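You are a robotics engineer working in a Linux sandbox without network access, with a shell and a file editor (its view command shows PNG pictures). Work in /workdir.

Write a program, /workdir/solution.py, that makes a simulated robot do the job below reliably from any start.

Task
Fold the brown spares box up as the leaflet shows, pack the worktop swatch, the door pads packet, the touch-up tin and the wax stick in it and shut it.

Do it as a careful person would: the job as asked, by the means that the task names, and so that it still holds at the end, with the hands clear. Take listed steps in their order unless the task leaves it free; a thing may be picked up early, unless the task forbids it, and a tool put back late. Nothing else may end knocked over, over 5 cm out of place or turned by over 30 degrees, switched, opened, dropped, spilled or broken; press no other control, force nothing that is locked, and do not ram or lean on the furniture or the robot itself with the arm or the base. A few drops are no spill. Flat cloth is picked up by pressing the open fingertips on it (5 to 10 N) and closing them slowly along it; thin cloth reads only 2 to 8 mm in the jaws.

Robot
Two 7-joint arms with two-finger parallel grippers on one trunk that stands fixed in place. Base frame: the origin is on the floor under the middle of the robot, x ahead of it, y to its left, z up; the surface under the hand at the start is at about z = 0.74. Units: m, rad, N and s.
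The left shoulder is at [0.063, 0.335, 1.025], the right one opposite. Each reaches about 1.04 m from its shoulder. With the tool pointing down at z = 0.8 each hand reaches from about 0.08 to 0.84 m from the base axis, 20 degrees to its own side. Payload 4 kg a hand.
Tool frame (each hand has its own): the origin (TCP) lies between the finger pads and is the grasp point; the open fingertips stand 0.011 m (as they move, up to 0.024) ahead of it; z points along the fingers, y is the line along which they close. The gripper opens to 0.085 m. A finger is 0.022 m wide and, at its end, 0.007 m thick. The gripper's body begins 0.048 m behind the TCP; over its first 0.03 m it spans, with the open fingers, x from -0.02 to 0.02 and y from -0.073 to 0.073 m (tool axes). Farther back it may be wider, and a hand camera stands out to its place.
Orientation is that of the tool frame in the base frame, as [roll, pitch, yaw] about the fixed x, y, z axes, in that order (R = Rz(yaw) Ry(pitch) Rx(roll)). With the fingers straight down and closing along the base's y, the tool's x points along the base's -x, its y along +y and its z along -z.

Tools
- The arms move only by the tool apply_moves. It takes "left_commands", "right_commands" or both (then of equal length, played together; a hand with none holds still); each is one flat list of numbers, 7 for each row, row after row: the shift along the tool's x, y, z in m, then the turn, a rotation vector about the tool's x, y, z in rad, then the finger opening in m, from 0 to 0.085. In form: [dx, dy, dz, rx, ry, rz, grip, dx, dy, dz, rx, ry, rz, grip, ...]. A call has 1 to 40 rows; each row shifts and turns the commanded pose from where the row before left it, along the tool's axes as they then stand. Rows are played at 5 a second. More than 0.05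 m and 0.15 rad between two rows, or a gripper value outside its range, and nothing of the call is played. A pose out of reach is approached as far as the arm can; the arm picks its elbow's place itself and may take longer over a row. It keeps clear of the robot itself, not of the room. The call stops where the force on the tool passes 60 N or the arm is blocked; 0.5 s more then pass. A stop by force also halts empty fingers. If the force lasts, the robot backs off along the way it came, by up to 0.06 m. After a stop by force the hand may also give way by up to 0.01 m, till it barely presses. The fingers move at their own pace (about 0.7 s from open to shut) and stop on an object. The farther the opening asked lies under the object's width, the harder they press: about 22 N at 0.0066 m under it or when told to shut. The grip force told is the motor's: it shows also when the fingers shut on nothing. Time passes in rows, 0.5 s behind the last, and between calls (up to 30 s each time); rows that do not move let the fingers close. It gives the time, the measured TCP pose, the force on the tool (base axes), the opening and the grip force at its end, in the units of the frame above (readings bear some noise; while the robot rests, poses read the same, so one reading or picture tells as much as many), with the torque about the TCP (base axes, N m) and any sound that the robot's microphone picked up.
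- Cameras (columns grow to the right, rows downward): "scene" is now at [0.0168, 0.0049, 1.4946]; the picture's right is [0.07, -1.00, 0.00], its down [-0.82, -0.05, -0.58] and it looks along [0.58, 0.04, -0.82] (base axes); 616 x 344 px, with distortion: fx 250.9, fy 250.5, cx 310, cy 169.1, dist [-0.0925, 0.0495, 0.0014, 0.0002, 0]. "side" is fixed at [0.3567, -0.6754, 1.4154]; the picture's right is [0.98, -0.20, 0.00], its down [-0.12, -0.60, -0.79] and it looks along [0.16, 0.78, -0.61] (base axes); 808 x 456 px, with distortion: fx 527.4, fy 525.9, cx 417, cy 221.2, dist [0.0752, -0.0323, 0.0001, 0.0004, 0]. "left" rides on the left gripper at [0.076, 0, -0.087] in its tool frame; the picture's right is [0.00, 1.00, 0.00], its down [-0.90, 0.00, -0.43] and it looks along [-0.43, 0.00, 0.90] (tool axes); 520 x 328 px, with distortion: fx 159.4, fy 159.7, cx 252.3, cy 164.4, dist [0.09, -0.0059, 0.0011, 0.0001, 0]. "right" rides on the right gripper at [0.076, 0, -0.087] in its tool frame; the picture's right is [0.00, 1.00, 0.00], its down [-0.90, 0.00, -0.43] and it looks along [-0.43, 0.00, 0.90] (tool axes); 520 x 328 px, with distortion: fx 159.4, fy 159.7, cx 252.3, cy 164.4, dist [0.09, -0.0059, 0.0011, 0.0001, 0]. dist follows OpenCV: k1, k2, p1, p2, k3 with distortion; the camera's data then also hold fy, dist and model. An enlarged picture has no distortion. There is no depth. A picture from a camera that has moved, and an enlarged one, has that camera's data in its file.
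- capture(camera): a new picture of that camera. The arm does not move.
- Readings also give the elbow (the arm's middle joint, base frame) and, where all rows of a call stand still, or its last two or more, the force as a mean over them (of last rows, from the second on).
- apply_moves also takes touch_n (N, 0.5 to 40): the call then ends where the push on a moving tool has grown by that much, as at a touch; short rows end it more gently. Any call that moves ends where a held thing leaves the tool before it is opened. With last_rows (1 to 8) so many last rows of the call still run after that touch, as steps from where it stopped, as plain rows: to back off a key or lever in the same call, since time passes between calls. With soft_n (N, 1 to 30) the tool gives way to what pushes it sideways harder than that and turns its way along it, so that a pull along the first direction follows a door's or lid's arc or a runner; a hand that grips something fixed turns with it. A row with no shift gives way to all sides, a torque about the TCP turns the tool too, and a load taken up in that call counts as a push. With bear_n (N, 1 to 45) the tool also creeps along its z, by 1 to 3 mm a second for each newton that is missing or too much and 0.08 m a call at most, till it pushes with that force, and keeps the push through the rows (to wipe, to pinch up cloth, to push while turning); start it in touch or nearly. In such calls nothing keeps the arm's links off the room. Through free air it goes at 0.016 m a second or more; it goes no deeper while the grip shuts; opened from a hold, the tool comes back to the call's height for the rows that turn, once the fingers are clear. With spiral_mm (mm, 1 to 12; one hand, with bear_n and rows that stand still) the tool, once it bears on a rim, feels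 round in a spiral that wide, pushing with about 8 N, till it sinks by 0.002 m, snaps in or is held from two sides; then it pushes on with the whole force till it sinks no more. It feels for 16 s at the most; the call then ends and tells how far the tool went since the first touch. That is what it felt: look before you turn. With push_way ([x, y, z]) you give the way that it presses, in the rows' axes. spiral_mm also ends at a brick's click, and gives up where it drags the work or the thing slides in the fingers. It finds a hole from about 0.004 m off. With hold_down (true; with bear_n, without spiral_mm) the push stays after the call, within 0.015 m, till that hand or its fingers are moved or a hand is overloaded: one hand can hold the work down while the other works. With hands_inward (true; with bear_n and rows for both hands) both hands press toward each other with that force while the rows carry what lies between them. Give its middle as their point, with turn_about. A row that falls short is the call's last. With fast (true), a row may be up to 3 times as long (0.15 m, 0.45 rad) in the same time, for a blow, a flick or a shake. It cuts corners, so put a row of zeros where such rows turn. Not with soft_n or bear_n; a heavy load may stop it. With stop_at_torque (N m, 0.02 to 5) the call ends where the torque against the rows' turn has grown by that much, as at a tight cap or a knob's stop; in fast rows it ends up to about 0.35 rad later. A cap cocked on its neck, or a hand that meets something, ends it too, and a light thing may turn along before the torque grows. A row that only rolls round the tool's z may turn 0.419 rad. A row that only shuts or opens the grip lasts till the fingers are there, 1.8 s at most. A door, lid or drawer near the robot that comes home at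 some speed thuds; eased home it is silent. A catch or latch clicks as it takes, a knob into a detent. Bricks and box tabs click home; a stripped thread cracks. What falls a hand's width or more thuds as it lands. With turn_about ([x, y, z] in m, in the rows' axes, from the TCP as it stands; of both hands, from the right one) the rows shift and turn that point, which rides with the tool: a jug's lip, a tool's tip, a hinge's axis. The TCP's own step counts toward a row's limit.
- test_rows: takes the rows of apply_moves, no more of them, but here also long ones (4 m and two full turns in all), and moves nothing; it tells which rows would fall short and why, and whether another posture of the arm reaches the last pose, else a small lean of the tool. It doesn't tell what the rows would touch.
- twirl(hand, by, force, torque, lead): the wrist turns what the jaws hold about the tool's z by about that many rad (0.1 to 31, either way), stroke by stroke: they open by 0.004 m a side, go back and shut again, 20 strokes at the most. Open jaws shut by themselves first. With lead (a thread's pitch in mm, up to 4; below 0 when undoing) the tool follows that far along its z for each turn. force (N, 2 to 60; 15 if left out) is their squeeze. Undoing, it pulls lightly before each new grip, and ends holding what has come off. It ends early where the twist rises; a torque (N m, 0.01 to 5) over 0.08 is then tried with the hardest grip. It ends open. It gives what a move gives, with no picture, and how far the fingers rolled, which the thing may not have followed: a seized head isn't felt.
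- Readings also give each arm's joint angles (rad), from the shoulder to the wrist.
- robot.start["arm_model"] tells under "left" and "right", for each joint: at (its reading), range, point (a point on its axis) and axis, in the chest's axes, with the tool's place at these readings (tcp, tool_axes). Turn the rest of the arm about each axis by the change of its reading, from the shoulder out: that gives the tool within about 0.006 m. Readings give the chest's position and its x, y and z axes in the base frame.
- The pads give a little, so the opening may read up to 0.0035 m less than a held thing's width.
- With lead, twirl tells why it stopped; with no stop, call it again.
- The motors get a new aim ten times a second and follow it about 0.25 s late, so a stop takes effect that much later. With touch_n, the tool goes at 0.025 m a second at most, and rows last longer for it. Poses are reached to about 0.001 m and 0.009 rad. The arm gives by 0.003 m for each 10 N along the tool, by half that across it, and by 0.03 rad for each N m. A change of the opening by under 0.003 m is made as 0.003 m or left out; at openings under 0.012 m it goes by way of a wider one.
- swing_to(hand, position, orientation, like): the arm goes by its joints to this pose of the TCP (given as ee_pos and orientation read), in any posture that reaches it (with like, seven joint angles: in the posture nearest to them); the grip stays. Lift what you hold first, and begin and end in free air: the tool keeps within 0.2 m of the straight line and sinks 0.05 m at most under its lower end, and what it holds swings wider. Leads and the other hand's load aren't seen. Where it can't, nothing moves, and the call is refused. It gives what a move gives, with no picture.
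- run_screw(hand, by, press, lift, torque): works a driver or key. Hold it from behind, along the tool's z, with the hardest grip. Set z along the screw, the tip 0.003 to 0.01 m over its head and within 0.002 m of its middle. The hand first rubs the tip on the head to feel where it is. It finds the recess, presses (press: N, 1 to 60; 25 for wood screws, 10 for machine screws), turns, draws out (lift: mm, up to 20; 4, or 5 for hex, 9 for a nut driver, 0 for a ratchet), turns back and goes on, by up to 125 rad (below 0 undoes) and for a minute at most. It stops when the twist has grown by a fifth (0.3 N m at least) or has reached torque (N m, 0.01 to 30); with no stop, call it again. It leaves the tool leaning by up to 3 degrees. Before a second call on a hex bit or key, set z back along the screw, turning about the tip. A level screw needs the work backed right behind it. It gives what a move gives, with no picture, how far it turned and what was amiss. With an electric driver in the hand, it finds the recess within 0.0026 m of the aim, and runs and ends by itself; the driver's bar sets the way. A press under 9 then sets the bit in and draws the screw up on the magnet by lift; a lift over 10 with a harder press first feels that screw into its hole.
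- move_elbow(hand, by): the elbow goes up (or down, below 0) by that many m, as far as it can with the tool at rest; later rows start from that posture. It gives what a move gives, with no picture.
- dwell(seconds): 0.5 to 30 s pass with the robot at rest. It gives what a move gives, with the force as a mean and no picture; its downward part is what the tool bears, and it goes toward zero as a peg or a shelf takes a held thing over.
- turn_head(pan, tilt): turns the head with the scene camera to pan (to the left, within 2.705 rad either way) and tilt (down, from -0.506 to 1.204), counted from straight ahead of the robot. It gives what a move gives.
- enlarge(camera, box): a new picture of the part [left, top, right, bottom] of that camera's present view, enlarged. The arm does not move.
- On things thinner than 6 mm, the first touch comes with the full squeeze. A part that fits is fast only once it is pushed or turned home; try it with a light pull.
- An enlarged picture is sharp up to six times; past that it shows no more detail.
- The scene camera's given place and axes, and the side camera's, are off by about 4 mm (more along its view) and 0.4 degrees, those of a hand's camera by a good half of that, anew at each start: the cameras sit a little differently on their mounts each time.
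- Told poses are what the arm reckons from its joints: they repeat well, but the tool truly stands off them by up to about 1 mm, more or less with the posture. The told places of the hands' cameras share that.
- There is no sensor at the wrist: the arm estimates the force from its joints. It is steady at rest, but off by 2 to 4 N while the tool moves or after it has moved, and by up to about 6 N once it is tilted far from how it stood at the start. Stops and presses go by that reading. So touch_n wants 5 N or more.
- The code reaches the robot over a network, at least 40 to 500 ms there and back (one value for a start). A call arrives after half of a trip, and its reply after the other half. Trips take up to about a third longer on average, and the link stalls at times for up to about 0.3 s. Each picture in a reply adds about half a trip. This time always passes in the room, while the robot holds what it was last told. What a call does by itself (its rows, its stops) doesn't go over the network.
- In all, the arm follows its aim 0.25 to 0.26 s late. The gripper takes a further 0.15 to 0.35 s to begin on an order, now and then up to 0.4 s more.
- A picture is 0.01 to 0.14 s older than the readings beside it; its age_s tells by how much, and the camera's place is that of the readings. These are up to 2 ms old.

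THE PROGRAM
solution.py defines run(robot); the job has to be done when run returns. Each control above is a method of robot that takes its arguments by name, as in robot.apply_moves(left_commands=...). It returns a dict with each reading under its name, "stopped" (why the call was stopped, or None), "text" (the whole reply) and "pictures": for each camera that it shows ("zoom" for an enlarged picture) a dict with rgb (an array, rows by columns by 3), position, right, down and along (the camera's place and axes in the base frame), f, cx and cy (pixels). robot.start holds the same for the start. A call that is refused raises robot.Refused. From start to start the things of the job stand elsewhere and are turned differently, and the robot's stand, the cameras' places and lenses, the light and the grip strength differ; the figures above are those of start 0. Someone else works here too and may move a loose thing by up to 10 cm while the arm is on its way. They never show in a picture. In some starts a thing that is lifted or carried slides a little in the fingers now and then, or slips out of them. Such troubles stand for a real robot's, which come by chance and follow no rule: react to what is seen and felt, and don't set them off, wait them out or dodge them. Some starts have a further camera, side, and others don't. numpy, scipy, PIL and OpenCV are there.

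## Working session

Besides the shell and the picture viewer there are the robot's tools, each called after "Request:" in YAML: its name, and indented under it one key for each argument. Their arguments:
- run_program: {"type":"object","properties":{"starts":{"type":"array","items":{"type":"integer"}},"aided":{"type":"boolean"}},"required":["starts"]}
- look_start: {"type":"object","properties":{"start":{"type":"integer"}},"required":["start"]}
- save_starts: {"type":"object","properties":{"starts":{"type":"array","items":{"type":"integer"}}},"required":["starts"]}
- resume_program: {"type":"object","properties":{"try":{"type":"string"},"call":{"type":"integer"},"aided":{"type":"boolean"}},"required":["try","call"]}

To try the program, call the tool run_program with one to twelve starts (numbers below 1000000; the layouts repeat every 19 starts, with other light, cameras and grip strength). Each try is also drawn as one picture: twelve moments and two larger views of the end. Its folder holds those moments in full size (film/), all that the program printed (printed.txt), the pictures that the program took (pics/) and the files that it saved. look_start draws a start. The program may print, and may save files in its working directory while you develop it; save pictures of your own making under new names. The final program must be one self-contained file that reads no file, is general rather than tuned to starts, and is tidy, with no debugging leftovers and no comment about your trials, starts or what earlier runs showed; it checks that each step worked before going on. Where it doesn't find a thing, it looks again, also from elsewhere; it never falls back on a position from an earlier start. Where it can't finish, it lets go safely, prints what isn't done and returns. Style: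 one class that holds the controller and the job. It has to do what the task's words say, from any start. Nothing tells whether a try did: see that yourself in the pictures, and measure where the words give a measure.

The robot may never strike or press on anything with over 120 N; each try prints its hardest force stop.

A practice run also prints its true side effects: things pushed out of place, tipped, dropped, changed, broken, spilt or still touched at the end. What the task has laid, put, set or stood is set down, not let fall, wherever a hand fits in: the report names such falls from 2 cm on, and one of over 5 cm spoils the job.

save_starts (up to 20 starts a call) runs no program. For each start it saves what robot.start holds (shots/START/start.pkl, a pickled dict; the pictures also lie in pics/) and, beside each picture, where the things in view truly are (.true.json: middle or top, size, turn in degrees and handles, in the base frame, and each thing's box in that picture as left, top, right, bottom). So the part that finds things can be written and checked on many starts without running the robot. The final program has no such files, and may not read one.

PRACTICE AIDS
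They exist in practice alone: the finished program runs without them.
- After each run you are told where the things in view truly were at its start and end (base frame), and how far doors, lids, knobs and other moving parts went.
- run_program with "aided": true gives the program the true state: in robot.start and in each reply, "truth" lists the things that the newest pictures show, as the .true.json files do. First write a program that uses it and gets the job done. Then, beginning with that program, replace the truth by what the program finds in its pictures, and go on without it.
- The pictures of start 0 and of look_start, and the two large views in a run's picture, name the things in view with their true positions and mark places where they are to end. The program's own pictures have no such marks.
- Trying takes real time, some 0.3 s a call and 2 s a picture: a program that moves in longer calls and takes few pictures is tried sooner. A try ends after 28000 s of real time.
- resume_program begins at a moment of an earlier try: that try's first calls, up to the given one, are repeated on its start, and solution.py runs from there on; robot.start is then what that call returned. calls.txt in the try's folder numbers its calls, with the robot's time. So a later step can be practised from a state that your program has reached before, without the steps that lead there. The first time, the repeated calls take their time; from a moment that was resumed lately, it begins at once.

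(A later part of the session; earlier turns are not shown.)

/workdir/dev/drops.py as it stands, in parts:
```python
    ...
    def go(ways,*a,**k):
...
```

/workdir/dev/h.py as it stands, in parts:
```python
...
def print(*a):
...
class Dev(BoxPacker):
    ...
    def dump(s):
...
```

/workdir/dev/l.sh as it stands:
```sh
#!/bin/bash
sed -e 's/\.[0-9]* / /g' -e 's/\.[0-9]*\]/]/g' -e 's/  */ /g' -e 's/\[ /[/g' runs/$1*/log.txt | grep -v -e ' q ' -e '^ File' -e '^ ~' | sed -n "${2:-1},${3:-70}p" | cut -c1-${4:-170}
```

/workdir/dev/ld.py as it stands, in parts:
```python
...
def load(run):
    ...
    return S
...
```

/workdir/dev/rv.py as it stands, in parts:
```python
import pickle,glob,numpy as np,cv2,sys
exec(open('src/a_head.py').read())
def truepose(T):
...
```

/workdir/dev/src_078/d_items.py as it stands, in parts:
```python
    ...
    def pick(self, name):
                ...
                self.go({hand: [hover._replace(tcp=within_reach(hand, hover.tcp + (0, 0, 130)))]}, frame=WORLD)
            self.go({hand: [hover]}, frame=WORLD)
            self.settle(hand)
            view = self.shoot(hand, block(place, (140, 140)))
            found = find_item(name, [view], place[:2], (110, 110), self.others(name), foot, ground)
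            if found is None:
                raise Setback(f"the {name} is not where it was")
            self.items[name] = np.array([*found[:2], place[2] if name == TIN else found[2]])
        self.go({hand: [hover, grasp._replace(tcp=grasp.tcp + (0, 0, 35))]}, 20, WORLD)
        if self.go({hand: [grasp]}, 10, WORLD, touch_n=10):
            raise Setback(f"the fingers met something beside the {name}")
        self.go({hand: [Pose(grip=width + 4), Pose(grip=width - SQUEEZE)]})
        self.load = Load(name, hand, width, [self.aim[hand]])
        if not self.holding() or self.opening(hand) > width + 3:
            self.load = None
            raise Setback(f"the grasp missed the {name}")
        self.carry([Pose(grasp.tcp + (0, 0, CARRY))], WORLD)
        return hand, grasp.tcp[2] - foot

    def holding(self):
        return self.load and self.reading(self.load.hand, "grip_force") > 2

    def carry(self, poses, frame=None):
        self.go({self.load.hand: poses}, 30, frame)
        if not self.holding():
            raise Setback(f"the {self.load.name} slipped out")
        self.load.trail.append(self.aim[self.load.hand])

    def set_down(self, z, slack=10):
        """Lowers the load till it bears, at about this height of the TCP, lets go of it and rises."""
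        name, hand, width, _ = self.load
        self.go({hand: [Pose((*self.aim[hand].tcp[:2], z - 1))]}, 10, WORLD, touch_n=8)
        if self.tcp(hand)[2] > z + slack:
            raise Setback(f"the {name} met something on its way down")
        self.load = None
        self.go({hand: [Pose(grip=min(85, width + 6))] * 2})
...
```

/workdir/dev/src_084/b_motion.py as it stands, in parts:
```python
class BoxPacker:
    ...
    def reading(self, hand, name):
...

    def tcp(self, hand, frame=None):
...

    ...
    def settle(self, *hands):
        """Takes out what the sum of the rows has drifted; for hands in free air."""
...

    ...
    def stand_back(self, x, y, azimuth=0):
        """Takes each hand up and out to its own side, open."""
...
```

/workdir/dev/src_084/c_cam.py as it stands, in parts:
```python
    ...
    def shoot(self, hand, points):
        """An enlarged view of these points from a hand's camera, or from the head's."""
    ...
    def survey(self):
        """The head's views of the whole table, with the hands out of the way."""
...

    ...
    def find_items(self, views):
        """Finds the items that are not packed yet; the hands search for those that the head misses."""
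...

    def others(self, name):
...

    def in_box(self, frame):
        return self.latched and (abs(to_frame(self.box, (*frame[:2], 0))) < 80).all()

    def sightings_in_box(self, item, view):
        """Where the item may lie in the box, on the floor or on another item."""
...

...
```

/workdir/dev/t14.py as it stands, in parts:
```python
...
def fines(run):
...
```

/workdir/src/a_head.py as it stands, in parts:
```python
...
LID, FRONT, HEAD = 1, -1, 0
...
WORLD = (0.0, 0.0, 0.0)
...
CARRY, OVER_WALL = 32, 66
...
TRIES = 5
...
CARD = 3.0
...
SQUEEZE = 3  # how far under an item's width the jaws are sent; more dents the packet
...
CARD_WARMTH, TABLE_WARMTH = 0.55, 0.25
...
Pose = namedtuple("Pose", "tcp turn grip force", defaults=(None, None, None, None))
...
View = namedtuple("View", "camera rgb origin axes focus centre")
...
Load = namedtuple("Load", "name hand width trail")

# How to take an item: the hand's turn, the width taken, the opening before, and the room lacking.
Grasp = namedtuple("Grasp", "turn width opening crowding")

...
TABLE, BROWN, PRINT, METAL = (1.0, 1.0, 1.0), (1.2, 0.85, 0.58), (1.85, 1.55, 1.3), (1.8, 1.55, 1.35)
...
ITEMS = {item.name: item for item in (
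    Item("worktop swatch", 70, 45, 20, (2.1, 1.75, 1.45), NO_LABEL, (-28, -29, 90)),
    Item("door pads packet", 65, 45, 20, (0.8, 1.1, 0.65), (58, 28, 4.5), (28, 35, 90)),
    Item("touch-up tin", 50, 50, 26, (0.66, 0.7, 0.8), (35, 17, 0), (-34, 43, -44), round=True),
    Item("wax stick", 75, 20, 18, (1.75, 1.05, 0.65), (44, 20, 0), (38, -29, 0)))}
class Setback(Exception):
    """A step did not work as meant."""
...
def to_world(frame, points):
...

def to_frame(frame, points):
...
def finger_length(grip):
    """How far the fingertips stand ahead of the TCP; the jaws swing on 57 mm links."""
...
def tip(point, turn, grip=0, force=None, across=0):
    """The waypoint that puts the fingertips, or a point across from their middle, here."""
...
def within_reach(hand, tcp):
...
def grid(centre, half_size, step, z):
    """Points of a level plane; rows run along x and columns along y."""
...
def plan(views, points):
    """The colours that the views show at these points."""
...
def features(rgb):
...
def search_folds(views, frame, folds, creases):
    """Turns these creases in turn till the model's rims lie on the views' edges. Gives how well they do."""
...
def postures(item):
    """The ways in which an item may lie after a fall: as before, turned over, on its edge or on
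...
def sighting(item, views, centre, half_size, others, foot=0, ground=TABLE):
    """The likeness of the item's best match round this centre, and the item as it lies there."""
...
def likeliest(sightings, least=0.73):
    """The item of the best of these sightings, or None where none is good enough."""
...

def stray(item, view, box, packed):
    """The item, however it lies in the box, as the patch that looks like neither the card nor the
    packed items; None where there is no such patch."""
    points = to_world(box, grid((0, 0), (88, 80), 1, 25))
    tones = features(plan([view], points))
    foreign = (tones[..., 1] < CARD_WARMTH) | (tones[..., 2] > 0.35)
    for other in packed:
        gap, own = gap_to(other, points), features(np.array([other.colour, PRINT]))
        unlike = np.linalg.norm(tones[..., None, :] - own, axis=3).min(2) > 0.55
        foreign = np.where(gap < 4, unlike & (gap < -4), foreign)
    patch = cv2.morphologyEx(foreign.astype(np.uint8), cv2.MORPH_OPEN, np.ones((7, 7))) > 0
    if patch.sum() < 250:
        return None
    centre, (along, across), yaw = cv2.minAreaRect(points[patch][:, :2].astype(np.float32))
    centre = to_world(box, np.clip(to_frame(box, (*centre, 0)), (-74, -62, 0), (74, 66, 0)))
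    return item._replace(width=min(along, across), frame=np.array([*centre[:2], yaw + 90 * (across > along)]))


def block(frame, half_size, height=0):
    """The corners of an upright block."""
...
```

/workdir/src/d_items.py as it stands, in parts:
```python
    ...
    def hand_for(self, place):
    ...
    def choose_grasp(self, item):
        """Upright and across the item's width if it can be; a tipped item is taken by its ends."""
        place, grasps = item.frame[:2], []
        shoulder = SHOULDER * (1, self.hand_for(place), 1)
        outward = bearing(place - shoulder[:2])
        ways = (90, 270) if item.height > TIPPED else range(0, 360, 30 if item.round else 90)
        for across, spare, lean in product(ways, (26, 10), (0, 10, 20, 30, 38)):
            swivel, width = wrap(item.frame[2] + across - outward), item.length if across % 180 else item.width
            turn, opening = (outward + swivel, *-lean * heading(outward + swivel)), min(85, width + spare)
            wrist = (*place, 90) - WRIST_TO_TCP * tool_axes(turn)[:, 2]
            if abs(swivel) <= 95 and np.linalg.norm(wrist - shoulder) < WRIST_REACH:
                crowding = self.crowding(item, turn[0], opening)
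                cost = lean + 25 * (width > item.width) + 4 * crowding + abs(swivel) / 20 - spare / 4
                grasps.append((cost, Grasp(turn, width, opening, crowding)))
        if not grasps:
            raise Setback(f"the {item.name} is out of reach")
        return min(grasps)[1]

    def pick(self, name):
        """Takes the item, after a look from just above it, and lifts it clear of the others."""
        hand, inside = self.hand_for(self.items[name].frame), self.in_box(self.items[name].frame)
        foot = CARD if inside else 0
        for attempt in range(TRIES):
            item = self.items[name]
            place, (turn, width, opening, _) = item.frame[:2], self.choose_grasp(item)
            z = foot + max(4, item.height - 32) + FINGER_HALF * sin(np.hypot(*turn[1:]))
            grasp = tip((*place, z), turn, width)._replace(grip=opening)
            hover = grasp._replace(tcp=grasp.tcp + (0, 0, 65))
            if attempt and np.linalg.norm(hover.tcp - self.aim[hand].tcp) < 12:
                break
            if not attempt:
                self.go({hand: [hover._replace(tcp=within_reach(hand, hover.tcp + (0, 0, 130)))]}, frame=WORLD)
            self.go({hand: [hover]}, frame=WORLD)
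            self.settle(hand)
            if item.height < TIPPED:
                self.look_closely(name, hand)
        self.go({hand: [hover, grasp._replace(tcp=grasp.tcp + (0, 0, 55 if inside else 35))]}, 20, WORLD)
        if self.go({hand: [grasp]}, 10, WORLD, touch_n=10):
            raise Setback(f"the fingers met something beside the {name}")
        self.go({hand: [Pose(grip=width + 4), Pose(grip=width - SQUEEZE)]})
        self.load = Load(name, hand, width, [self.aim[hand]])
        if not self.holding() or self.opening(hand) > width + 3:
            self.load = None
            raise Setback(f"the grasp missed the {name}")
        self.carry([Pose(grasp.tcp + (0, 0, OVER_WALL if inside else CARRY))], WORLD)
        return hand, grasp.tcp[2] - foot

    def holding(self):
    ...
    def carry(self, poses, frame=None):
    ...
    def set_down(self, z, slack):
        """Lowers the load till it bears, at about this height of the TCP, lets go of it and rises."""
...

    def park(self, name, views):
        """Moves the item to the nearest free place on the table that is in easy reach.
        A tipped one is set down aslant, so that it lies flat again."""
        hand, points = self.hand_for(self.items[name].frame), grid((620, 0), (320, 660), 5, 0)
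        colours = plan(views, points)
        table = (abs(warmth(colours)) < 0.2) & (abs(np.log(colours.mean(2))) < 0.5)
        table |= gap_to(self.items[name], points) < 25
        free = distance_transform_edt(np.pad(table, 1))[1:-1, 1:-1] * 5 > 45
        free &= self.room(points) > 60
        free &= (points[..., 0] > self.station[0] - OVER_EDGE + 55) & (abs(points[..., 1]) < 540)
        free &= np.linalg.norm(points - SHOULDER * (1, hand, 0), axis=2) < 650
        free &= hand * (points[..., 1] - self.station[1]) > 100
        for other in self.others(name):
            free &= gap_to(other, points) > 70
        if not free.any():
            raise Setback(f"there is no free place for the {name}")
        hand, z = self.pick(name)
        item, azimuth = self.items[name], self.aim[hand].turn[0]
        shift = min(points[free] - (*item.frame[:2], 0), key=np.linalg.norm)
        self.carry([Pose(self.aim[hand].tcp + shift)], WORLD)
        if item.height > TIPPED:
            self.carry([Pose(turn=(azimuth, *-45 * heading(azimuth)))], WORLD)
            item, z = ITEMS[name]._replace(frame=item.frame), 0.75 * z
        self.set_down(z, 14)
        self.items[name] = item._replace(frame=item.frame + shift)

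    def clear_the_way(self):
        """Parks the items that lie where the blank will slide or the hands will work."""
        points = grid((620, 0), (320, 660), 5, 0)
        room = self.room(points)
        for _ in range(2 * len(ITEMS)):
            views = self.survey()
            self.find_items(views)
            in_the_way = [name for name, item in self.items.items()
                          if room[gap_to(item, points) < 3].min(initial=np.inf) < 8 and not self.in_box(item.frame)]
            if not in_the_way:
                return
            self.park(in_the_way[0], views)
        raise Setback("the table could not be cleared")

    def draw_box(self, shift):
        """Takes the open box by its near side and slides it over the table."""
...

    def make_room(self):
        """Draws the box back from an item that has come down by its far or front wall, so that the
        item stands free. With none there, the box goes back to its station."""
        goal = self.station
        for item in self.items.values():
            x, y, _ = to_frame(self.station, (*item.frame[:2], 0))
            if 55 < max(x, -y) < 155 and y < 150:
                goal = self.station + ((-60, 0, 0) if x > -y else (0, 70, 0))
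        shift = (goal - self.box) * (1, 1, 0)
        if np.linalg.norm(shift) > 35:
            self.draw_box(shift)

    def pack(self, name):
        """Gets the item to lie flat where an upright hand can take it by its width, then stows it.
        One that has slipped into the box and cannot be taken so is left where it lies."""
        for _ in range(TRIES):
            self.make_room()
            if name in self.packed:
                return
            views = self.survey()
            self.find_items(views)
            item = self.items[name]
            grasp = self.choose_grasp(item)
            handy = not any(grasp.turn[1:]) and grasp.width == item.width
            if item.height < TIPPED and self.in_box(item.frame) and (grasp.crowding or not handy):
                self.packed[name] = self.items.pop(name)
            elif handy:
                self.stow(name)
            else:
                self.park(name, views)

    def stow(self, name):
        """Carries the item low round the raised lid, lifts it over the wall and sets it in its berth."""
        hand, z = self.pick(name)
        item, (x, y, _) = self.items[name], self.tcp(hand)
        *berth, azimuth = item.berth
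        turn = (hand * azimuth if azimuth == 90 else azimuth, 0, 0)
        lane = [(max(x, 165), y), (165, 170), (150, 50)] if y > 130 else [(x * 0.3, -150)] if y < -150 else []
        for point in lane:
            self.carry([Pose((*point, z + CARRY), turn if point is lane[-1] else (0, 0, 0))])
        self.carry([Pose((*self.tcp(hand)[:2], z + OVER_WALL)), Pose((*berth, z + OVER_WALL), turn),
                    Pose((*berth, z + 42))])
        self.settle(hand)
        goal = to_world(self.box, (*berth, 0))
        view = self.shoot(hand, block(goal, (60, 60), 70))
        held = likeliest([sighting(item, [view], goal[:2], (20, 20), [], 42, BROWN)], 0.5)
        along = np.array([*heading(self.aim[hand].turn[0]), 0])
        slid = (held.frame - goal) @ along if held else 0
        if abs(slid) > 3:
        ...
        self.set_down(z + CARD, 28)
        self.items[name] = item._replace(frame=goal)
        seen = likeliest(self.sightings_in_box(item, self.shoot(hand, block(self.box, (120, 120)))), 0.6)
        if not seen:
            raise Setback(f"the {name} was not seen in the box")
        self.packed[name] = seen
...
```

```bash
cd /workdir; cp -r src dev/src_mid
python - <<'P'
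import re
def sub(f,a,b):
    s=open(f).read(); assert s.count(a)==1,(f,a,s.count(a)); open(f,'w').write(s.replace(a,b))
c='src/c_cam.py'; d='src/d_items.py'; a='src/a_head.py'
s=open(c).read()
i=s.index('    def in_box(self, frame):')
s=s[:i]+'''    def in_box(self, frame, within=95):
        return self.latched and (abs(to_frame(self.box, (*frame[:2], 0))) < within).all()

    def look_closely(self, name, hand):
        """Finds a flat item anew from just above it, since it may have been moved."""
        item = self.items[name]
        view = self.shoot(hand, block(item.frame, (140, 140)))
        seen = likeliest([sighting(item, [view], item.frame[:2], (110, 110), self.others(name))], 0.68)
        if not seen:
            raise Setback(f"the {name} is not where it was")
        if item.round:
            seen.frame[2] = item.frame[2]
        self.items[name] = seen

    def view_from_above(self, hand, x, y):
        """The hand's view from over this place, after which it goes back to where it waited."""
        aside = self.aim[hand]
        self.go({hand: [Pose(within_reach(hand, np.array([x - 60, y, 220])))]}, frame=WORLD)
        view = self.shoot(hand, block((x, y, 0), (190, 190)))
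        self.go({hand: [aside]}, frame=WORLD)
        return view

    def search_by_hand(self, name):
        """Looks for the item, lying any way up: where it was last, then all over the table."""
        last = self.items[name].frame
        for x, y in (*([] if last is None else [last[:2]]), *product((500, 720), (420, 150, -150, -420))):
            view = self.view_from_above(self.hand_for((x, y)), x, y)
            sightings = [sighting(item, [view], (x, y), (140, 140), self.others(name))
                         for item in postures(ITEMS[name])]
            if seen := likeliest([(score, item) for score, item in sightings if not self.in_box(item.frame)], 0.68):
                return seen
        raise Setback(f"the {name} was not found")

    def search_in_box(self, name):
        """Looks for the item from over the box's middle, and then from straight over what showed there."""
        self.stand_back(400, (0, 500))
        look = partial(stray, ITEMS[name], self.box, self.packed.values())
        seen = look(self.view_from_above(FRONT, *self.box[:2]))
        return seen and look(self.view_from_above(FRONT, *seen.frame[:2]))
'''
open(c,'w').write(s)
sub(a,'def stray(item, view, box, packed):','def stray(item, box, packed, view):')
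sub(a,'''    foreign = (tones[..., 1] < CARD_WARMTH) | (tones[..., 2] > 0.35)
''','''    foreign = (tones[..., 0] > -1) & ((tones[..., 1] < CARD_WARMTH) | (tones[..., 2] > 0.35))
''')
# pick: table only
sub(d,'''        hand, inside = self.hand_for(self.items[name].frame), self.in_box(self.items[name].frame)
        foot = CARD if inside else 0
''','''        hand = self.hand_for(self.items[name].frame)
''')
sub(d,'z = foot + max(4, item.height - 32)','z = max(4, item.height - 32)')
sub(d,'(0, 0, 55 if inside else 35)','(0, 0, 35)')
sub(d,'''        self.carry([Pose(grasp.tcp + (0, 0, OVER_WALL if inside else CARRY))], WORLD)
        return hand, grasp.tcp[2] - foot
''','''        self.carry([Pose(grasp.tcp + (0, 0, CARRY))], WORLD)
        return hand, grasp.tcp[2]

    def take_by_feel(self, item):
        """Goes as deep into the box as it can round an item that may lean any way, and closes the jaws
        step by step. Tells whether they hold it."""
        turn, width, opening = self.choose_grasp(item)
        above, deep = (tip((*item.frame[:2], z), turn, width)._replace(grip=opening) for z in (85, CARD + 5))
        self.go({FRONT: [above._replace(tcp=above.tcp + (0, 0, 60)), above]}, frame=WORLD)
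        self.settle(FRONT)
        if self.go({FRONT: [deep]}, 10, WORLD, touch_n=10):
            self.go({FRONT: [Pose(self.aim[FRONT].tcp + (0, 0, 5))]}, 5, WORLD)
        for grip in np.arange(opening, 12, -SQUEEZE):
            self.go({FRONT: [Pose(grip=grip)]})
            if self.reading(FRONT, "grip_force") > 6:
                self.load = Load(item.name, FRONT, grip + SQUEEZE, [self.aim[FRONT]])
                return True
        return False
''')
sub(a,'''# How to take an item: the hand's turn, the width taken, the opening before, and the room lacking.
Grasp = namedtuple("Grasp", "turn width opening crowding")''','''# How to take an item: the hand's turn, the width taken and the opening before.
Grasp = namedtuple("Grasp", "turn width opening")''')
sub(d,'Grasp(turn, width, opening, crowding)','Grasp(turn, width, opening)')
sub(d,'(turn, width, opening, _) = item.frame[:2]','(turn, width, opening) = item.frame[:2]')
sub(d,'''    def park(self, name, views):
        """Moves the item to the nearest free place on the table that is in easy reach.
        A tipped one is set down aslant, so that it lies flat again."""
''','''    def way_aside(self, name, views):
        """The shift from the item to the nearest free place on the table that is in easy reach."""
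''')
sub(d,'''        hand, z = self.pick(name)
        item, azimuth = self.items[name], self.aim[hand].turn[0]
        shift = min(points[free] - (*item.frame[:2], 0), key=np.linalg.norm)
''','''        return min(points[free] - (*self.items[name].frame[:2], 0), key=np.linalg.norm)

    def park(self, name, views):
        """Moves the item aside. A tipped one is set down aslant, so that it lies flat again."""
        hand, z = self.pick(name)
        item, azimuth, shift = self.items[name], self.aim[hand].turn[0], self.way_aside(name, views)
''')
s=open(d).read()
i=s.index('    def make_room(self):'); j=s.index('    def stow(self, name):')
s=s[:i]+'''    def make_room(self):
        """Draws the box back from an item that has come down by its far or front wall, and gives that
        item's name. With none there, the box goes back to its station."""
        goal, close = self.station, None
        for name, item in self.items.items():
            x, y, _ = to_frame(self.station, (*item.frame[:2], 0))
            if 55 < max(x, -y) < 155 and y < 150:
                goal, close = self.station + ((-60, 0, 0) if x > -y else (0, 70, 0)), name
        shift = (goal - self.box) * (1, 1, 0)
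        if np.linalg.norm(shift) > 35:
            self.draw_box(shift)
        return close

    def retrieve(self, name):
        """Lays the item on the table again if it has fallen into the box. Where the fingers cannot
        get hold of it, it stays there as packed."""
        for _ in range(3):
            views, item = self.survey(), self.search_in_box(name)
            if not item:
                return
            self.items[name] = item
            shift = self.way_aside(name, views)
            if self.take_by_feel(item):
                lifted = self.aim[FRONT].tcp + (0, 0, OVER_WALL)
                self.carry([Pose(lifted)], WORLD)
                self.carry([Pose(lifted + shift)], WORLD)
                self.set_down(finger_length(self.load.width) + 5, OVER_WALL)
                self.items[name] = ITEMS[name]._replace(frame=item.frame + shift)
                return
        self.packed[name] = self.items.pop(name)

    def pack(self, name):
        """Gets the item to lie flat and free, where an upright hand can take it by its width, and stows it."""
        if self.in_box(self.items[name].frame, 130):
            self.retrieve(name)
        for _ in range(TRIES):
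            if name in self.packed:
                return
            close, views = self.make_room(), self.survey()
            self.find_items(views)
            grasp = self.choose_grasp(self.items[name])
            if close or any(grasp.turn[1:]) or grasp.width != self.items[name].width:
                self.park(close or name, views)
            else:
                self.stow(name)

'''+s[j:]
open(d,'w').write(s)
sub(d,'''        seen = likeliest(self.sightings_in_box(item, self.shoot(hand, block(self.box, (120, 120)))), 0.6)
        if not seen:
''','''        view = self.shoot(hand, block(self.box, (120, 120)))
        seen = likeliest([sighting(item, [view], goal[:2], (30, 30), self.others(name), CARD, BROWN)], 0.6)
        if not (seen := seen or self.search_in_box(name)):
''')
P
cat >> dev/h.py <<'E'
TOP=[]
_stray=stray
def stray(item,box,packed,view):
    r=_stray(item,box,packed,view)
    TOP.append(dict(item=tuple(item),box=box,packed=[tuple(p) for p in packed],view=tuple(view._replace(rgb=view.rgb.astype(np.float16))),r=r and tuple(r)))
    pickle.dump(TOP,open('top.pkl','wb'))
    print('      stray',r and (to_frame(box,(*r.frame[:2],0))[:2],'yaw%.0f w%.0f'%(r.frame[2],r.width)))
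    return r
E
(echo 'DROP={"wor":[-10],"doo":[-10],"tou":[-10],"wax":[-6]}'; cat dev/drops.py) > dev/x14.py; dev/rs.sh 075_start1916 289 x14
```

```text
state of call 289 of [24, 34, 52, 77, 101, 113, 125, 137, 149, 201, 225, 249, 272, 289, 319, 347, 375, 405, 428]
```

```bash
cd /workdir; python - <<'P'
def sub(f,a,b):
    s=open(f).read(); assert s.count(a)==1,(f,a,s.count(a)); open(f,'w').write(s.replace(a,b))
d='src/d_items.py'
sub(d,'def way_aside(self, name, views):','def way_aside(self, name, hand, views):')
sub(d,'''        hand, points = self.hand_for(self.items[name].frame), grid((620, 0), (320, 660), 5, 0)
''','''        points = grid((620, 0), (320, 660), 5, 0)
''')
sub(d,"that is in easy reach.","that is in this hand's easy reach.")
sub(d,'self.aim[hand].turn[0], self.way_aside(name, views)','self.aim[hand].turn[0], self.way_aside(name, hand, views)')
sub(d,'shift = self.way_aside(name, views)\n            if','shift = self.way_aside(name, FRONT, views)\n            if')
P
dev/rs.sh 075_start1916 289 x14
```

```text
state of call 289 of [24, 34, 52, 77, 101, 113, 125, 137, 149, 201, 225, 249, 272, 289, 319, 347, 375, 405, 428]
```

Request:
resume_program:
  try: "runs/075_start1916"
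  call: 289
  aided: true

```text
start 1916: the program ran to its end; ended at 1350 s after 496 calls; force stops 0; side effects: spare pads was dropped, not set down; spare wax was dropped, not set down; door pads packet was let fall 5 cm into its place; wax stick was let fall 6 cm into its place; picture: runs/088_start1916/film.png
truly, at the start (base frame, m): brown spares box middle [0.543, 0.092, 0.741], turned -159.0 degrees; worktop swatch middle [0.57, 0.36, 0.75], turned 15.0 degrees; brown spares box inside top [0.543, 0.09, 0.743], turned -159.0 degrees; door pads packet middle [0.644, -0.406, 0.75], turned 126.0 degrees; touch-up tin middle [0.453, 0.357, 0.753], turned 178.0 degrees; wax stick middle [0.585, 0.482, 0.749], turned -127.0 degrees; brown spares box right side middle [0.431, 0.049, 0.741], turned to 0.0 degrees (shut 90.0, open 0.0); brown spares box right back ear middle [0.472, -0.056, 0.741], turned to 0.0 degrees (shut 90.0, open 0.0); brown spares box right front ear middle [0.391, 0.154, 0.741], turned to -0.0 degrees (shut 90.0, open 0.0); brown spares box right lid wing middle [0.522, -0.159, 0.741], turned to 0.0 degrees (shut 90.0, open 0.0); brown spares box inner wall middle [0.48, 0.256, 0.741], turned to -0.0 degrees (shut 90.0, open 0.0); brown spares box back wall middle [0.583, -0.015, 0.741], turned to -0.0 degrees (shut 90.0, open 0.0); brown spares box wall top middle [0.491, 0.227, 0.741], turned to -0.0 degrees (shut 90.0, open 0.0); brown spares box left front ear middle [0.613, 0.239, 0.741], turned to -0.0 degrees (shut 90.0, open 0.0); brown spares box front wall middle [0.502, 0.198, 0.741], turned to -0.0 degrees (shut 90.0, open 0.0); brown spares box lid middle [0.622, -0.117, 0.741], turned to 0.0 degrees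 (shut 90.0, open 0.0)
truly, at the end (base frame, m): brown spares box middle [0.465, 0.06, 0.741], turned -179.0 degrees; worktop swatch middle [0.434, 0.102, 0.753], turned 93.0 degrees; brown spares box inside top [0.465, 0.059, 0.743], turned -179.0 degrees; door pads packet middle [0.536, 0.017, 0.765], turned 90.0 degrees; touch-up tin middle [0.444, 0.042, 0.756], turned 53.0 degrees; wax stick middle [0.505, 0.11, 0.752], turned 178.0 degrees; brown spares box wall top middle [0.464, 0.144, 0.797], turned to 82.1 degrees (shut 90.0, open 0.0); brown spares box front wall middle [0.464, 0.147, 0.769], turned to 89.5 degrees (shut 90.0, open 0.0); brown spares box inner wall middle [0.464, 0.14, 0.77], turned to 97.1 degrees (shut 90.0, open 0.0); brown spares box lid flap middle [0.466, -0.064, 0.954], turned to 71.0 degrees (shut 90.0, open 0.0); brown spares box lid middle [0.466, -0.074, 0.863], turned to 34.7 degrees (shut 90.0, open 0.0)
truly, parts that move: brown spares box right side turns from 90 (shut) to 0 (open) degrees: 0 at the start, 0 to 88.8 on the way, 88.8 at the end; brown spares box right back ear turns from 90 (shut) to 0 (open) degrees: 0 at the start, 0 to 91.7 on the way, 87.9 at the end; brown spares box right front ear turns from 90 (shut) to 0 (open) degrees: -0 at the start, -0 to 89.9 on the way, 89.6 at the end; brown spares box right lid wing turns from 90 (shut) to 0 (open) degrees: 0 at the start, 0 to 96.9 on the way, 96.1 at the end; brown spares box inner wall turns from 90 (shut) to 0 (open) degrees: -0 at the start, -0 to 97.1 on the way, 97.1 at the end; brown spares box back wall turns from 90 (shut) to 0 (open) degrees: -0 at the start, -0 to 90.6 on the way, 47.8 at the end; brown spares box wall top turns from 90 (shut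) to 0 (open) degrees: -0 at the start, -0 to 83 on the way, 82.1 at the end; brown spares box left front ear turns from 90 (shut) to 0 (open) degrees: -0 at the start, -0 to 89.9 on the way, 89.6 at the end
Trying to pack the worktop swatch: test drop.
Trying to pack the door pads packet: test drop.
Trying to pack the touch-up tin: test drop.
Trying to pack the wax stick: test drop.
```

```bash
cd /workdir; dev/l.sh 088 1 140 150
```

```text
#289 t576 == pack the worktop swatch
#294 t581 items door h20L [644 407 234 ][0 1] touc h26L [451 -356 2 ][-1 0] work h20 [568 -358 165 ][-1 1] wax h18L [583 -481 126 ][-1 1 ]
 match work h20 l f0 s92 [569 -358 165 ]
#305 t604 drop -10 at [-6 -74 90]
Trying to pack the worktop swatch: test drop.
#315 t614 truth wor [-11 -26] z13
#315 t614 box [462 -60 -0] err [0 0 -0] 
 stray (array([-12.1, -24]), 'yaw82 w47')
 stray (array([-12.1, -25]), 'yaw82 w47')
#354 t675 items door h20L [644 407 234 ][0 1] touc h26L [451 -356 2 ][-1 0] work h20 [607 -379 81 ][-1 1] wax h18L [583 -481 126 ][-1 1 ]
 match work h20 l f0 s94 [608 -379 81 ]
 match work h20 l f42 s80 [434 -86 90 ]
 match work h20 l f3 s86 [434 -83 90 ]
#371 t707 packed at [-28 -23] 90
#377 t712 box [462 -60 -0] err [-0 0 -0] 
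#377 t712 == pack the door pads packet
#382 t718 items door h20L [644 407 234 ][0 1] touc h26L [451 -356 2 ][-1 0] wax h18L [583 -481 126 ][-1 1 ]
 match door h20L r f0 s87 [643 405 234 ]
#395 t745 drop -10 at [82 41 93]
Trying to pack the door pads packet: test drop.
#405 t754 truth doo [72 43 ] z25
#405 t754 box [462 -60 -0] err [0 0 -0] 
 stray (array([74 , 45]), 'yaw90 w23')
 stray (array([70.5, 44 ]), 'yaw90 w23')
 !422 stopped in row 5 (left hand): the force on the tool changed by as much as was asked; the commanded pose now lies on the row's line, as far along
 stray (array([74 , 45]), 'yaw90 w23')
 stray (array([70.5, 44 ]), 'yaw90 w23')
 !449 stopped in row 5 (left hand): the force on the tool changed by as much as was asked; the commanded pose now lies on the row's line, as far along
 stray (array([74 , 45]), 'yaw90 w23')
 stray (array([70., 44]), 'yaw90 w22')
 !476 stopped in row 5 (left hand): the force on the tool changed by as much as was asked; the commanded pose now lies on the row's line, as far along
#485 t886 packed at [70 44] 90
#491 t892 box [463 -59 -0] err [-0 1 0] 
#491 t892 == pack the touch-up tin
#496 t897 items touc h26L [451 -356 2 ][-1 0] wax h18L [583 -481 126 ][-1 1 ]
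 match touc h26L l f0 s92 [451 -356 2 ]
#507 t918 drop -10 at [-14 -74 91]
Trying to pack the touch-up tin: test drop.
#517 t926 truth tou [28 -22] z28
#517 t926 box [463 -60 -0] err [-0 1 0] 
 stray (array([29 , -18]), 'yaw89 w30')
 stray (array([26 , -17]), 'yaw89 w28')
 match touc h26L s f0 s63 [505 -387 105]
 match touc h26L l f0 s71 [488 -374 84 ]
 match touc h50 l f0 s61 [490 -374 90]
 match touc h50 l f0 s61 [490 -374 90]
#554 t989 items touc h26L [488 -374 84 ][-0 9 ] wax h18L [583 -481 126 ][-1 1 ]
 match touc h26L l f0 s72 [478 -373 71 ]
 match touc h26L l f3 s54 [436 -15 39 ]
 stray (array([-28 , 39]), 'yaw50 w32')
 stray (array([-24.9, 36]), 'yaw47 w31')
#580 t1036 packed at [-24 36] 47
#586 t1041 box [463 -59 -0] err [-0 1 0] 
#586 t1041 == pack the wax stick
#591 t1046 items wax h18L [583 -481 126 ][-1 1 ]
 match wax h18L l f0 s86 [583 -479 126 ]
#602 t1065 drop -6 at [37 -77 93]
Trying to pack the wax stick: test drop.
#612 t1074 truth wax [41 -50] z12
#612 t1074 box [463 -60 -0] err [-0 1 0] 
 stray (array([19.9, 2]), 'yaw110 w44')
 stray (array([5.4, -7 ]), 'yaw127 w48')
 !629 stopped in row 5 (left hand): the force on the tool changed by as much as was asked; the commanded pose now lies on the row's line, as far along
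 stray (array([23., -8]), 'yaw112 w44')
 stray (array([23.1, -8]), 'yaw112 w44')
 !673 stopped in row 8 (left hand): the force on the tool changed by as much as was asked; the commanded pose now lies on the row's line, as far along
 stray (array([19.5, -3]), 'yaw89 w137')
 stray (array([20 , -3]), 'yaw89 w136')
 !717 stopped in row 8 (left hand): the force on the tool changed by as much as was asked; the commanded pose now lies on the row's line, as far along
#744 t1275 packed at [20 -3] 89
#750 t1280 box [467 -69 -0] err [0 1 0] 
#756 t1286 == shut the lid
#779 t1344 box [464 -59 -0] err [-0 0 0] back=91/48 lid=87/35 flap=88/71
```

View /workdir/runs/088_start1916/sheet.png

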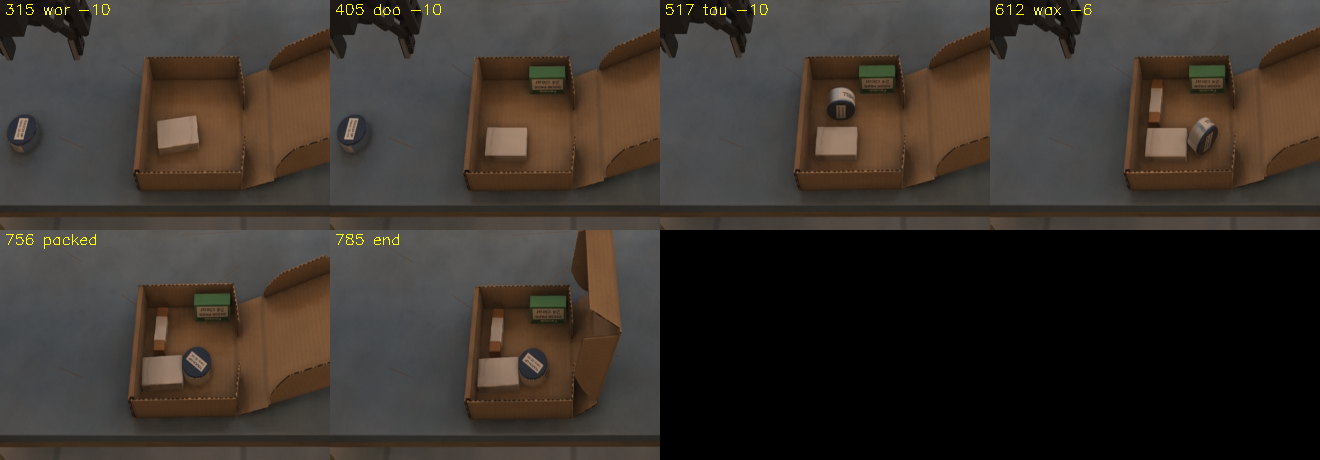

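```bash
cd /workdir; cat dev/ld.py; echo; tail -32 runs/088_start1916/forces.txt | cut -c1-50; cat > dev/t16.py <<'E'
exec(open('dev/ld.py').read())
import sys
S=pickle.load(open('runs/088_start1916/saved.pkl','rb')); x=S[-1]
V=[View(*v)._replace(rgb=v[1].astype(np.float32)) for v in x['views']]
print(x['folds'],x['fresh'])
meant={"back": 90, "lid": 90, "flap": 88}
for st in (meant,{},dict(back=48,lid=35,flap=71),dict(back=59,lid=45,flap=70)):
    f={**x['folds'],**st}
    sc,fo=search_folds(V,x['tbox'],f,meant); print(st,round(sc,3),[fo[k] for k in meant], 'fixed',round(search_folds(V,x['tbox'],f,[])[0],3))
E
python dev/t16.py
```

```text
import pickle,sys,glob,numpy as np,cv2
sys.path.insert(0,'/workdir')
src=''.join(open(f).read() for f in sorted(glob.glob('/workdir/src/[a-z]_*.py')))
exec(src)
np.set_printoptions(precision=1,suppress=True,linewidth=200)
def load(run):
    S=pickle.load(open('/workdir/runs/%s/saved.pkl'%run,'rb'))
    for r in S: r['views']=[View(*v)._replace(rgb=v[1].astype(np.float32)) for v in r['views']]; r['run']=run
    return S
def draw(v,frame,folds,h=420):
    im=np.clip(v.rgb*70,0,255).astype(np.uint8)[...,::-1].copy()
    if frame is not None:
        for rim,_ in fold_up(folds).values():
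            cv2.polylines(im,[np.round(project(v,to_world(frame,rim))*16).astype(np.int32)],False,(0,255,0),1,cv2.LINE_AA,4)
    return cv2.resize(im,None,fx=h/im.shape[0],fy=h/im.shape[0],interpolation=cv2.INTER_AREA)
def sheet(rows,name):
    rows=[np.hstack(r) for r in rows]; W=max(r.shape[1] for r in rows)
    cv2.imwrite(name,np.vstack([np.pad(r,((0,0),(0,W-r.shape[1]),(0,0))) for r in rows]))
def fstr(f): return ' '.join('%s=%.0f'%(''.join(w[0] for w in k.split()) if ' ' in k else k,v) for k,v in sorted(f.items()) if abs(v)>1)

742 apply 1272 [ 0 -2  1] [2 0 0] [ 59  52  47  96
743 apply 1274 [ 0 -2  1] [2 0 0] [ 59  52  47  96
744 apply 1275 [ 0 -2  1] [2 0 0] [ 59  52  47  96
745 apply 1276 [ 1 -1  2] [2 0 0] [ 59  52  47  96
746 apply 1277 [ 1 -2  0] [2 0 0] [ 63  43  54  91
747 apply 1280 [ 1 -1  1] [ 2  1 -2] [ 59  22  64 
751 apply 1283 [ 0 -1  1] [ 2 -1 -1] [ 59  22  64 
752 apply 1284 [ 0 -1  1] [ 2 -1 -1] [ 59  22  64 
753 apply 1286 [ 0 -2  1] [2 0 0] [ 20  22  64 105
757 apply 1291 [3 0 0] [ 1  0 -1] [ 35  48  55 116
758 apply 1292 [ 2 -1  0] [ 1  0 -1] [ 35  48  55 
759 apply 1294 [ 6 -3 22] [ 1  0 -1] [ 34  49  54 
760 apply 1300 [ 6 -3 22] [ 0  0 -2] [ 34  49  54 
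761 apply 1305 [ 5 -3 22] [ 0 -2 -2] [ 34  49  54 
762 apply 1308 [ 6 -3 22] [ 2 -2 23] [ 34  49  54 
763 apply 1312 [ 2 -3 -1] [ 1 -2 23] [ 27  45  59 
764 apply 1313 [ 2 -3 -1] [-2 -8 24] [ 27  45  59 
765 apply 1315 [2 2 1] [-2 -9 26] [ 35  43  59 114
766 apply 1316 [2 2 0] [-2 -9 26] [ 35  43  59 114
767 apply 1322 [ 0 -2 20] [-1 -7 24] [ 33  50  54 
768 apply 1323 [ 0 -2 20] [ -2 -10  33] [ 33  50  
769 apply 1327 [2 0 0] [ -2 -10  32] [ 58  43  74 
770 apply 1332 [ 2 28 22] [ -2 -19  34] [ 65  53  
771 apply 1334 [ 4 25 20] [ -5 -22  34] [ 59  46  
772 apply 1336 [1 1 2] [1 0 0] [ 62  48  57 104 -4
773 apply 1338 [ 1 -1  0] [ 1 -1  0] [ 64  44  60 
774 apply 1339 [1 0 0] [ 2 -2  2] [ 64  44  60 102
775 apply 1340 [ 0 -1  0] [ 1  0 -1] [ 65  41  62 
776 apply 1344 [ 1 -2  0] [1 1 0] [ 47  18  47 105
780 apply 1347 [ 1 -2  0] [1 1 0] [ 47  18  47 105
781 apply 1348 [ 1 -2  0] [1 1 0] [ 47  18  47 105
782 apply 1350 [ 1 -1  1] [ 2  0 -2] [ 13  18  52 
{'far side': 89.5, 'far back ear': np.float64(82.10088905177618), 'far front ear': 89.5, 'near side': 89.5, 'near back ear': np.float64(83.34561832890998), 'near front ear': 89.5, 'front': np.float64(89.67161491491724), 'top': np.float64(93.29584307327295), 'inner': np.float64(93.3549743986191), 'far wing': np.float64(100.15634252426578), 'near wing': np.float64(97.05999936636371), 'flap': np.float64(50.853343339001064), 'back': np.float64(24.480385446689777), 'lid': np.float64(5.20714457880299)} {'lid': 34.7, 'top': 82.1, 'flap': 71.0, 'back': 47.8, 'inner': 97.1, 'front': 89.5, 'far wing': 97.9, 'far back ear': 87.9, 'near wing': 96.1, 'near back ear': 87.9, 'near front ear': 89.6, 'far front ear': 89.6}
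{'back': 90, 'lid': 90, 'flap': 88} 1.946 [84, 88, 88] fixed 1.92
{} 1.938 [88, 92, 60] fixed 1.633
{'back': 48, 'lid': 35, 'flap': 71} 1.89 [48, 35, 71] fixed 1.89
{'back': 59, 'lid': 45, 'flap': 70} 1.863 [40, 44, 70] fixed 1.727
```

```bash
cd /workdir; cat > dev/t17.py <<'E'
exec(open('dev/ld.py').read())
import sys
def tops(run):
    F=pickle.load(open('runs/%s/top.pkl'%run,'rb'))
    for f in F: v=View(*f['view']); f['v']=v._replace(rgb=v.rgb.astype(np.float32))
    return F
if __name__=='__main__':
    F=tops(sys.argv[1]); T=[];W=[];B=[]
    for i in map(int,sys.argv[2:]):
        f=F[i]; P=plan([f['v']],to_world(f['box'],grid((0,0),(100,95),1,25))); t=features(P)
        T.append(np.clip(P*100,0,255).astype(np.uint8)[...,::-1])
        W.append(cv2.applyColorMap(np.clip(t[...,1]*200,0,255).astype(np.uint8),cv2.COLORMAP_JET))
        B.append(cv2.applyColorMap(np.clip((t[...,0]+1)*150,0,255).astype(np.uint8),cv2.COLORMAP_JET))
    cv2.imwrite('/tmp/a.png',np.vstack([np.hstack(T),np.hstack(W),np.hstack(B)]))
E
python dev/t17.py 088_start1916 0 2 3 8 10 12 16
```

```text
(no output)
```

View /tmp/a.png

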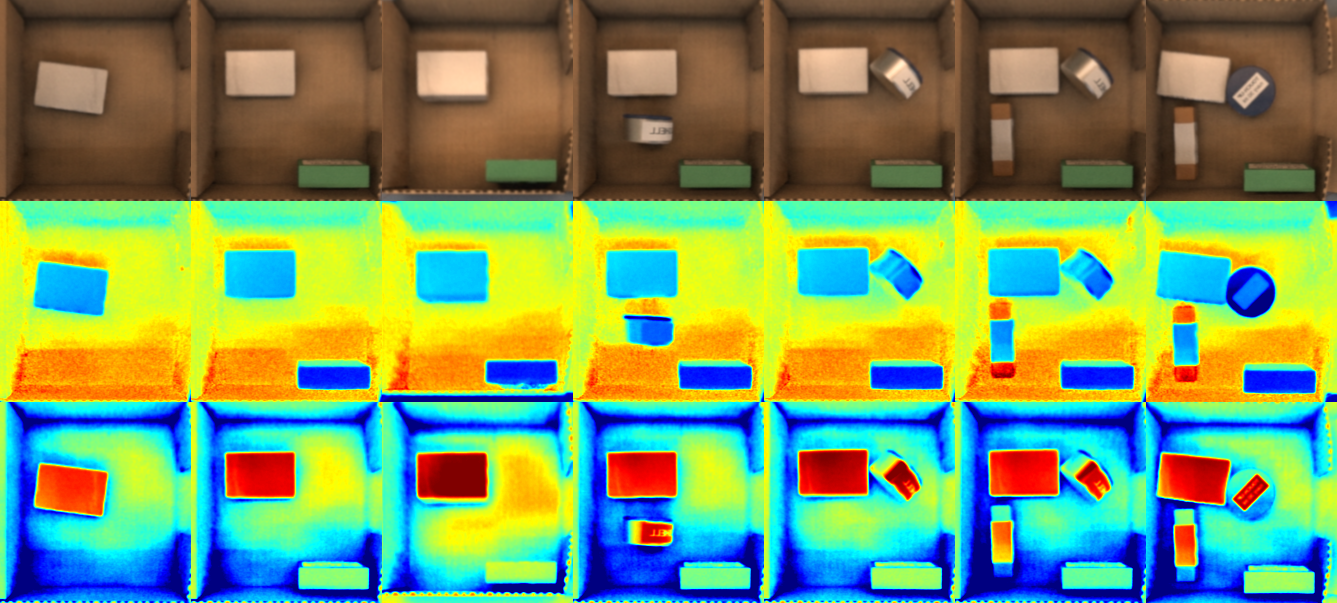

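```bash
cd /workdir
grep -h 'match' runs/06[48]*/log.txt runs/07[25]*/log.txt | grep -E ' [lr] f0' | awk '{k=$2; s=$(NF>6?6:6); for(i=1;i<=NF;i++) if($i ~ /^s[0-9]+$/) s=substr($i,2); a[k]=a[k]" "s} END{for(k in a) print k, a[k]}' | while read k r; do echo $k $(echo $r | tr ' ' '\n' | sort -n | head -14); done
cat > dev/t18.py <<'E'
exec(open('dev/t14.py').read().split("if __name__")[0])
T=[]
for run,lo in (('088_start1916',(488,-374)),('087_start1916',(445,-160)),('087_start1916',(443,-383))):
  for f in fines(run):
    if f['item'][0].startswith('touch') and f['v'].camera!='scene' and np.linalg.norm(f['v'].origin[:2]-lo)<110 and f['foot']==0:
        v=f['v']; T.append(np.clip(plan([v],grid(lo,(55,55),0.5,38))*80,0,255).astype(np.uint8)[...,::-1].copy())
        print(run,v.origin,[(round(s,2),i.frame[:2].round().tolist(),round(i.frame[2])) for s,i in (sighting(p,[v],lo,(60,60),[]) for p in postures(ITEMS['touch-up tin']))])
cv2.imwrite('/tmp/a.png',np.hstack(T))
E
python dev/t18.py
```

```text
088_start1916 [ 530.3 -349.4  183.7] [(np.float32(0.92), [451.0, -356.0], 2), (np.float32(0.48), [558.0, -402.0], 54), (np.float32(0.49), [454.0, -358.0], 6), (np.float32(0.49), [454.0, -358.0], 6)]
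088_start1916 [ 508.9 -377.2  314.3] [(np.float32(0.72), [488.0, -374.0], 84), (np.float32(-0.03), [542.0, -313.0], 60), (np.float32(0.61), [490.0, -374.0], 90), (np.float32(0.61), [490.0, -374.0], 90)]
088_start1916 [ 566.7 -377.9  183.9] [(np.float32(0.72), [479.0, -373.0], 71), (np.float32(0.43), [558.0, -396.0], 64), (np.float32(0.61), [493.0, -371.0], 84), (np.float32(0.61), [493.0, -371.0], 84)]
087_start1916 [ 490.5 -146.4  312.2] [(np.float32(0.66), [447.0, -159.0], 2), (np.float32(0.18), [492.0, -132.0], 54), (np.float32(0.65), [443.0, -156.0], -6), (np.float32(0.65), [443.0, -156.0], -6)]
087_start1916 [ 539.  -146.8  315.1] [(np.float32(0.36), [425.0, -216.0], 0), (np.float32(0.75), [495.0, -92.0], 64), (np.float32(0.57), [494.0, -102.0], 96), (np.float32(0.57), [494.0, -102.0], 96)]
087_start1916 [502.6 -94.5 312.2] [(np.float32(0.44), [410.0, -216.0], 60), (np.float32(0.55), [492.0, -103.0], 64), (np.float32(0.6), [486.0, -97.0], 90), (np.float32(0.6), [486.0, -97.0], 90)]
087_start1916 [ 537.9 -146.7  312.1] [(np.float32(0.37), [381.0, -149.0], 5), (np.float32(0.76), [494.0, -95.0], 64), (np.float32(0.59), [494.0, -105.0], 96), (np.float32(0.59), [494.0, -105.0], 96)]
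087_start1916 [503.7 -98.3 314.9] [(np.float32(0.43), [411.0, -215.0], 71), (np.float32(0.66), [492.0, -110.0], 64), (np.float32(0.62), [486.0, -105.0], 94), (np.float32(0.62), [486.0, -105.0], 94)]
087_start1916 [502.1 -69.  315.3] [(np.float32(0.37), [381.0, -163.0], 8), (np.float32(0.62), [493.0, -111.0], 60), (np.float32(0.65), [487.0, -100.0], 94), (np.float32(0.65), [487.0, -100.0], 94)]
087_start1916 [ 539.1 -147.5  314.3] [(np.float32(0.4), [375.0, -156.0], -8), (np.float32(0.75), [494.0, -103.0], 64), (np.float32(0.59), [494.0, -112.0], 96), (np.float32(0.59), [494.0, -112.0], 96)]
087_start1916 [ 530.  -349.3  182.7] [(np.float32(0.92), [451.0, -356.0], 2), (np.float32(0.35), [447.0, -433.0], 64), (np.float32(0.59), [386.0, -396.0], 92), (np.float32(0.59), [386.0, -396.0], 92)]
087_start1916 [ 483.3 -375.   314. ] [(np.float32(0.62), [438.0, -377.0], 86), (np.float32(0.65), [444.0, -382.0], 64), (np.float32(0.71), [441.0, -382.0], 88), (np.float32(0.71), [441.0, -382.0], 88)]
087_start1916 [ 480.2 -378.5  313.9] [(np.float32(0.62), [436.0, -376.0], 82), (np.float32(0.65), [443.0, -382.0], 64), (np.float32(0.7), [441.0, -380.0], 92), (np.float32(0.7), [441.0, -380.0], 92)]
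087_start1916 [ 538.4 -416.7  313.4] [(np.float32(0.56), [444.0, -376.0], 92), (np.float32(0.64), [444.0, -381.0], 64), (np.float32(0.74), [450.0, -383.0], 88), (np.float32(0.74), [450.0, -383.0], 88)]
```

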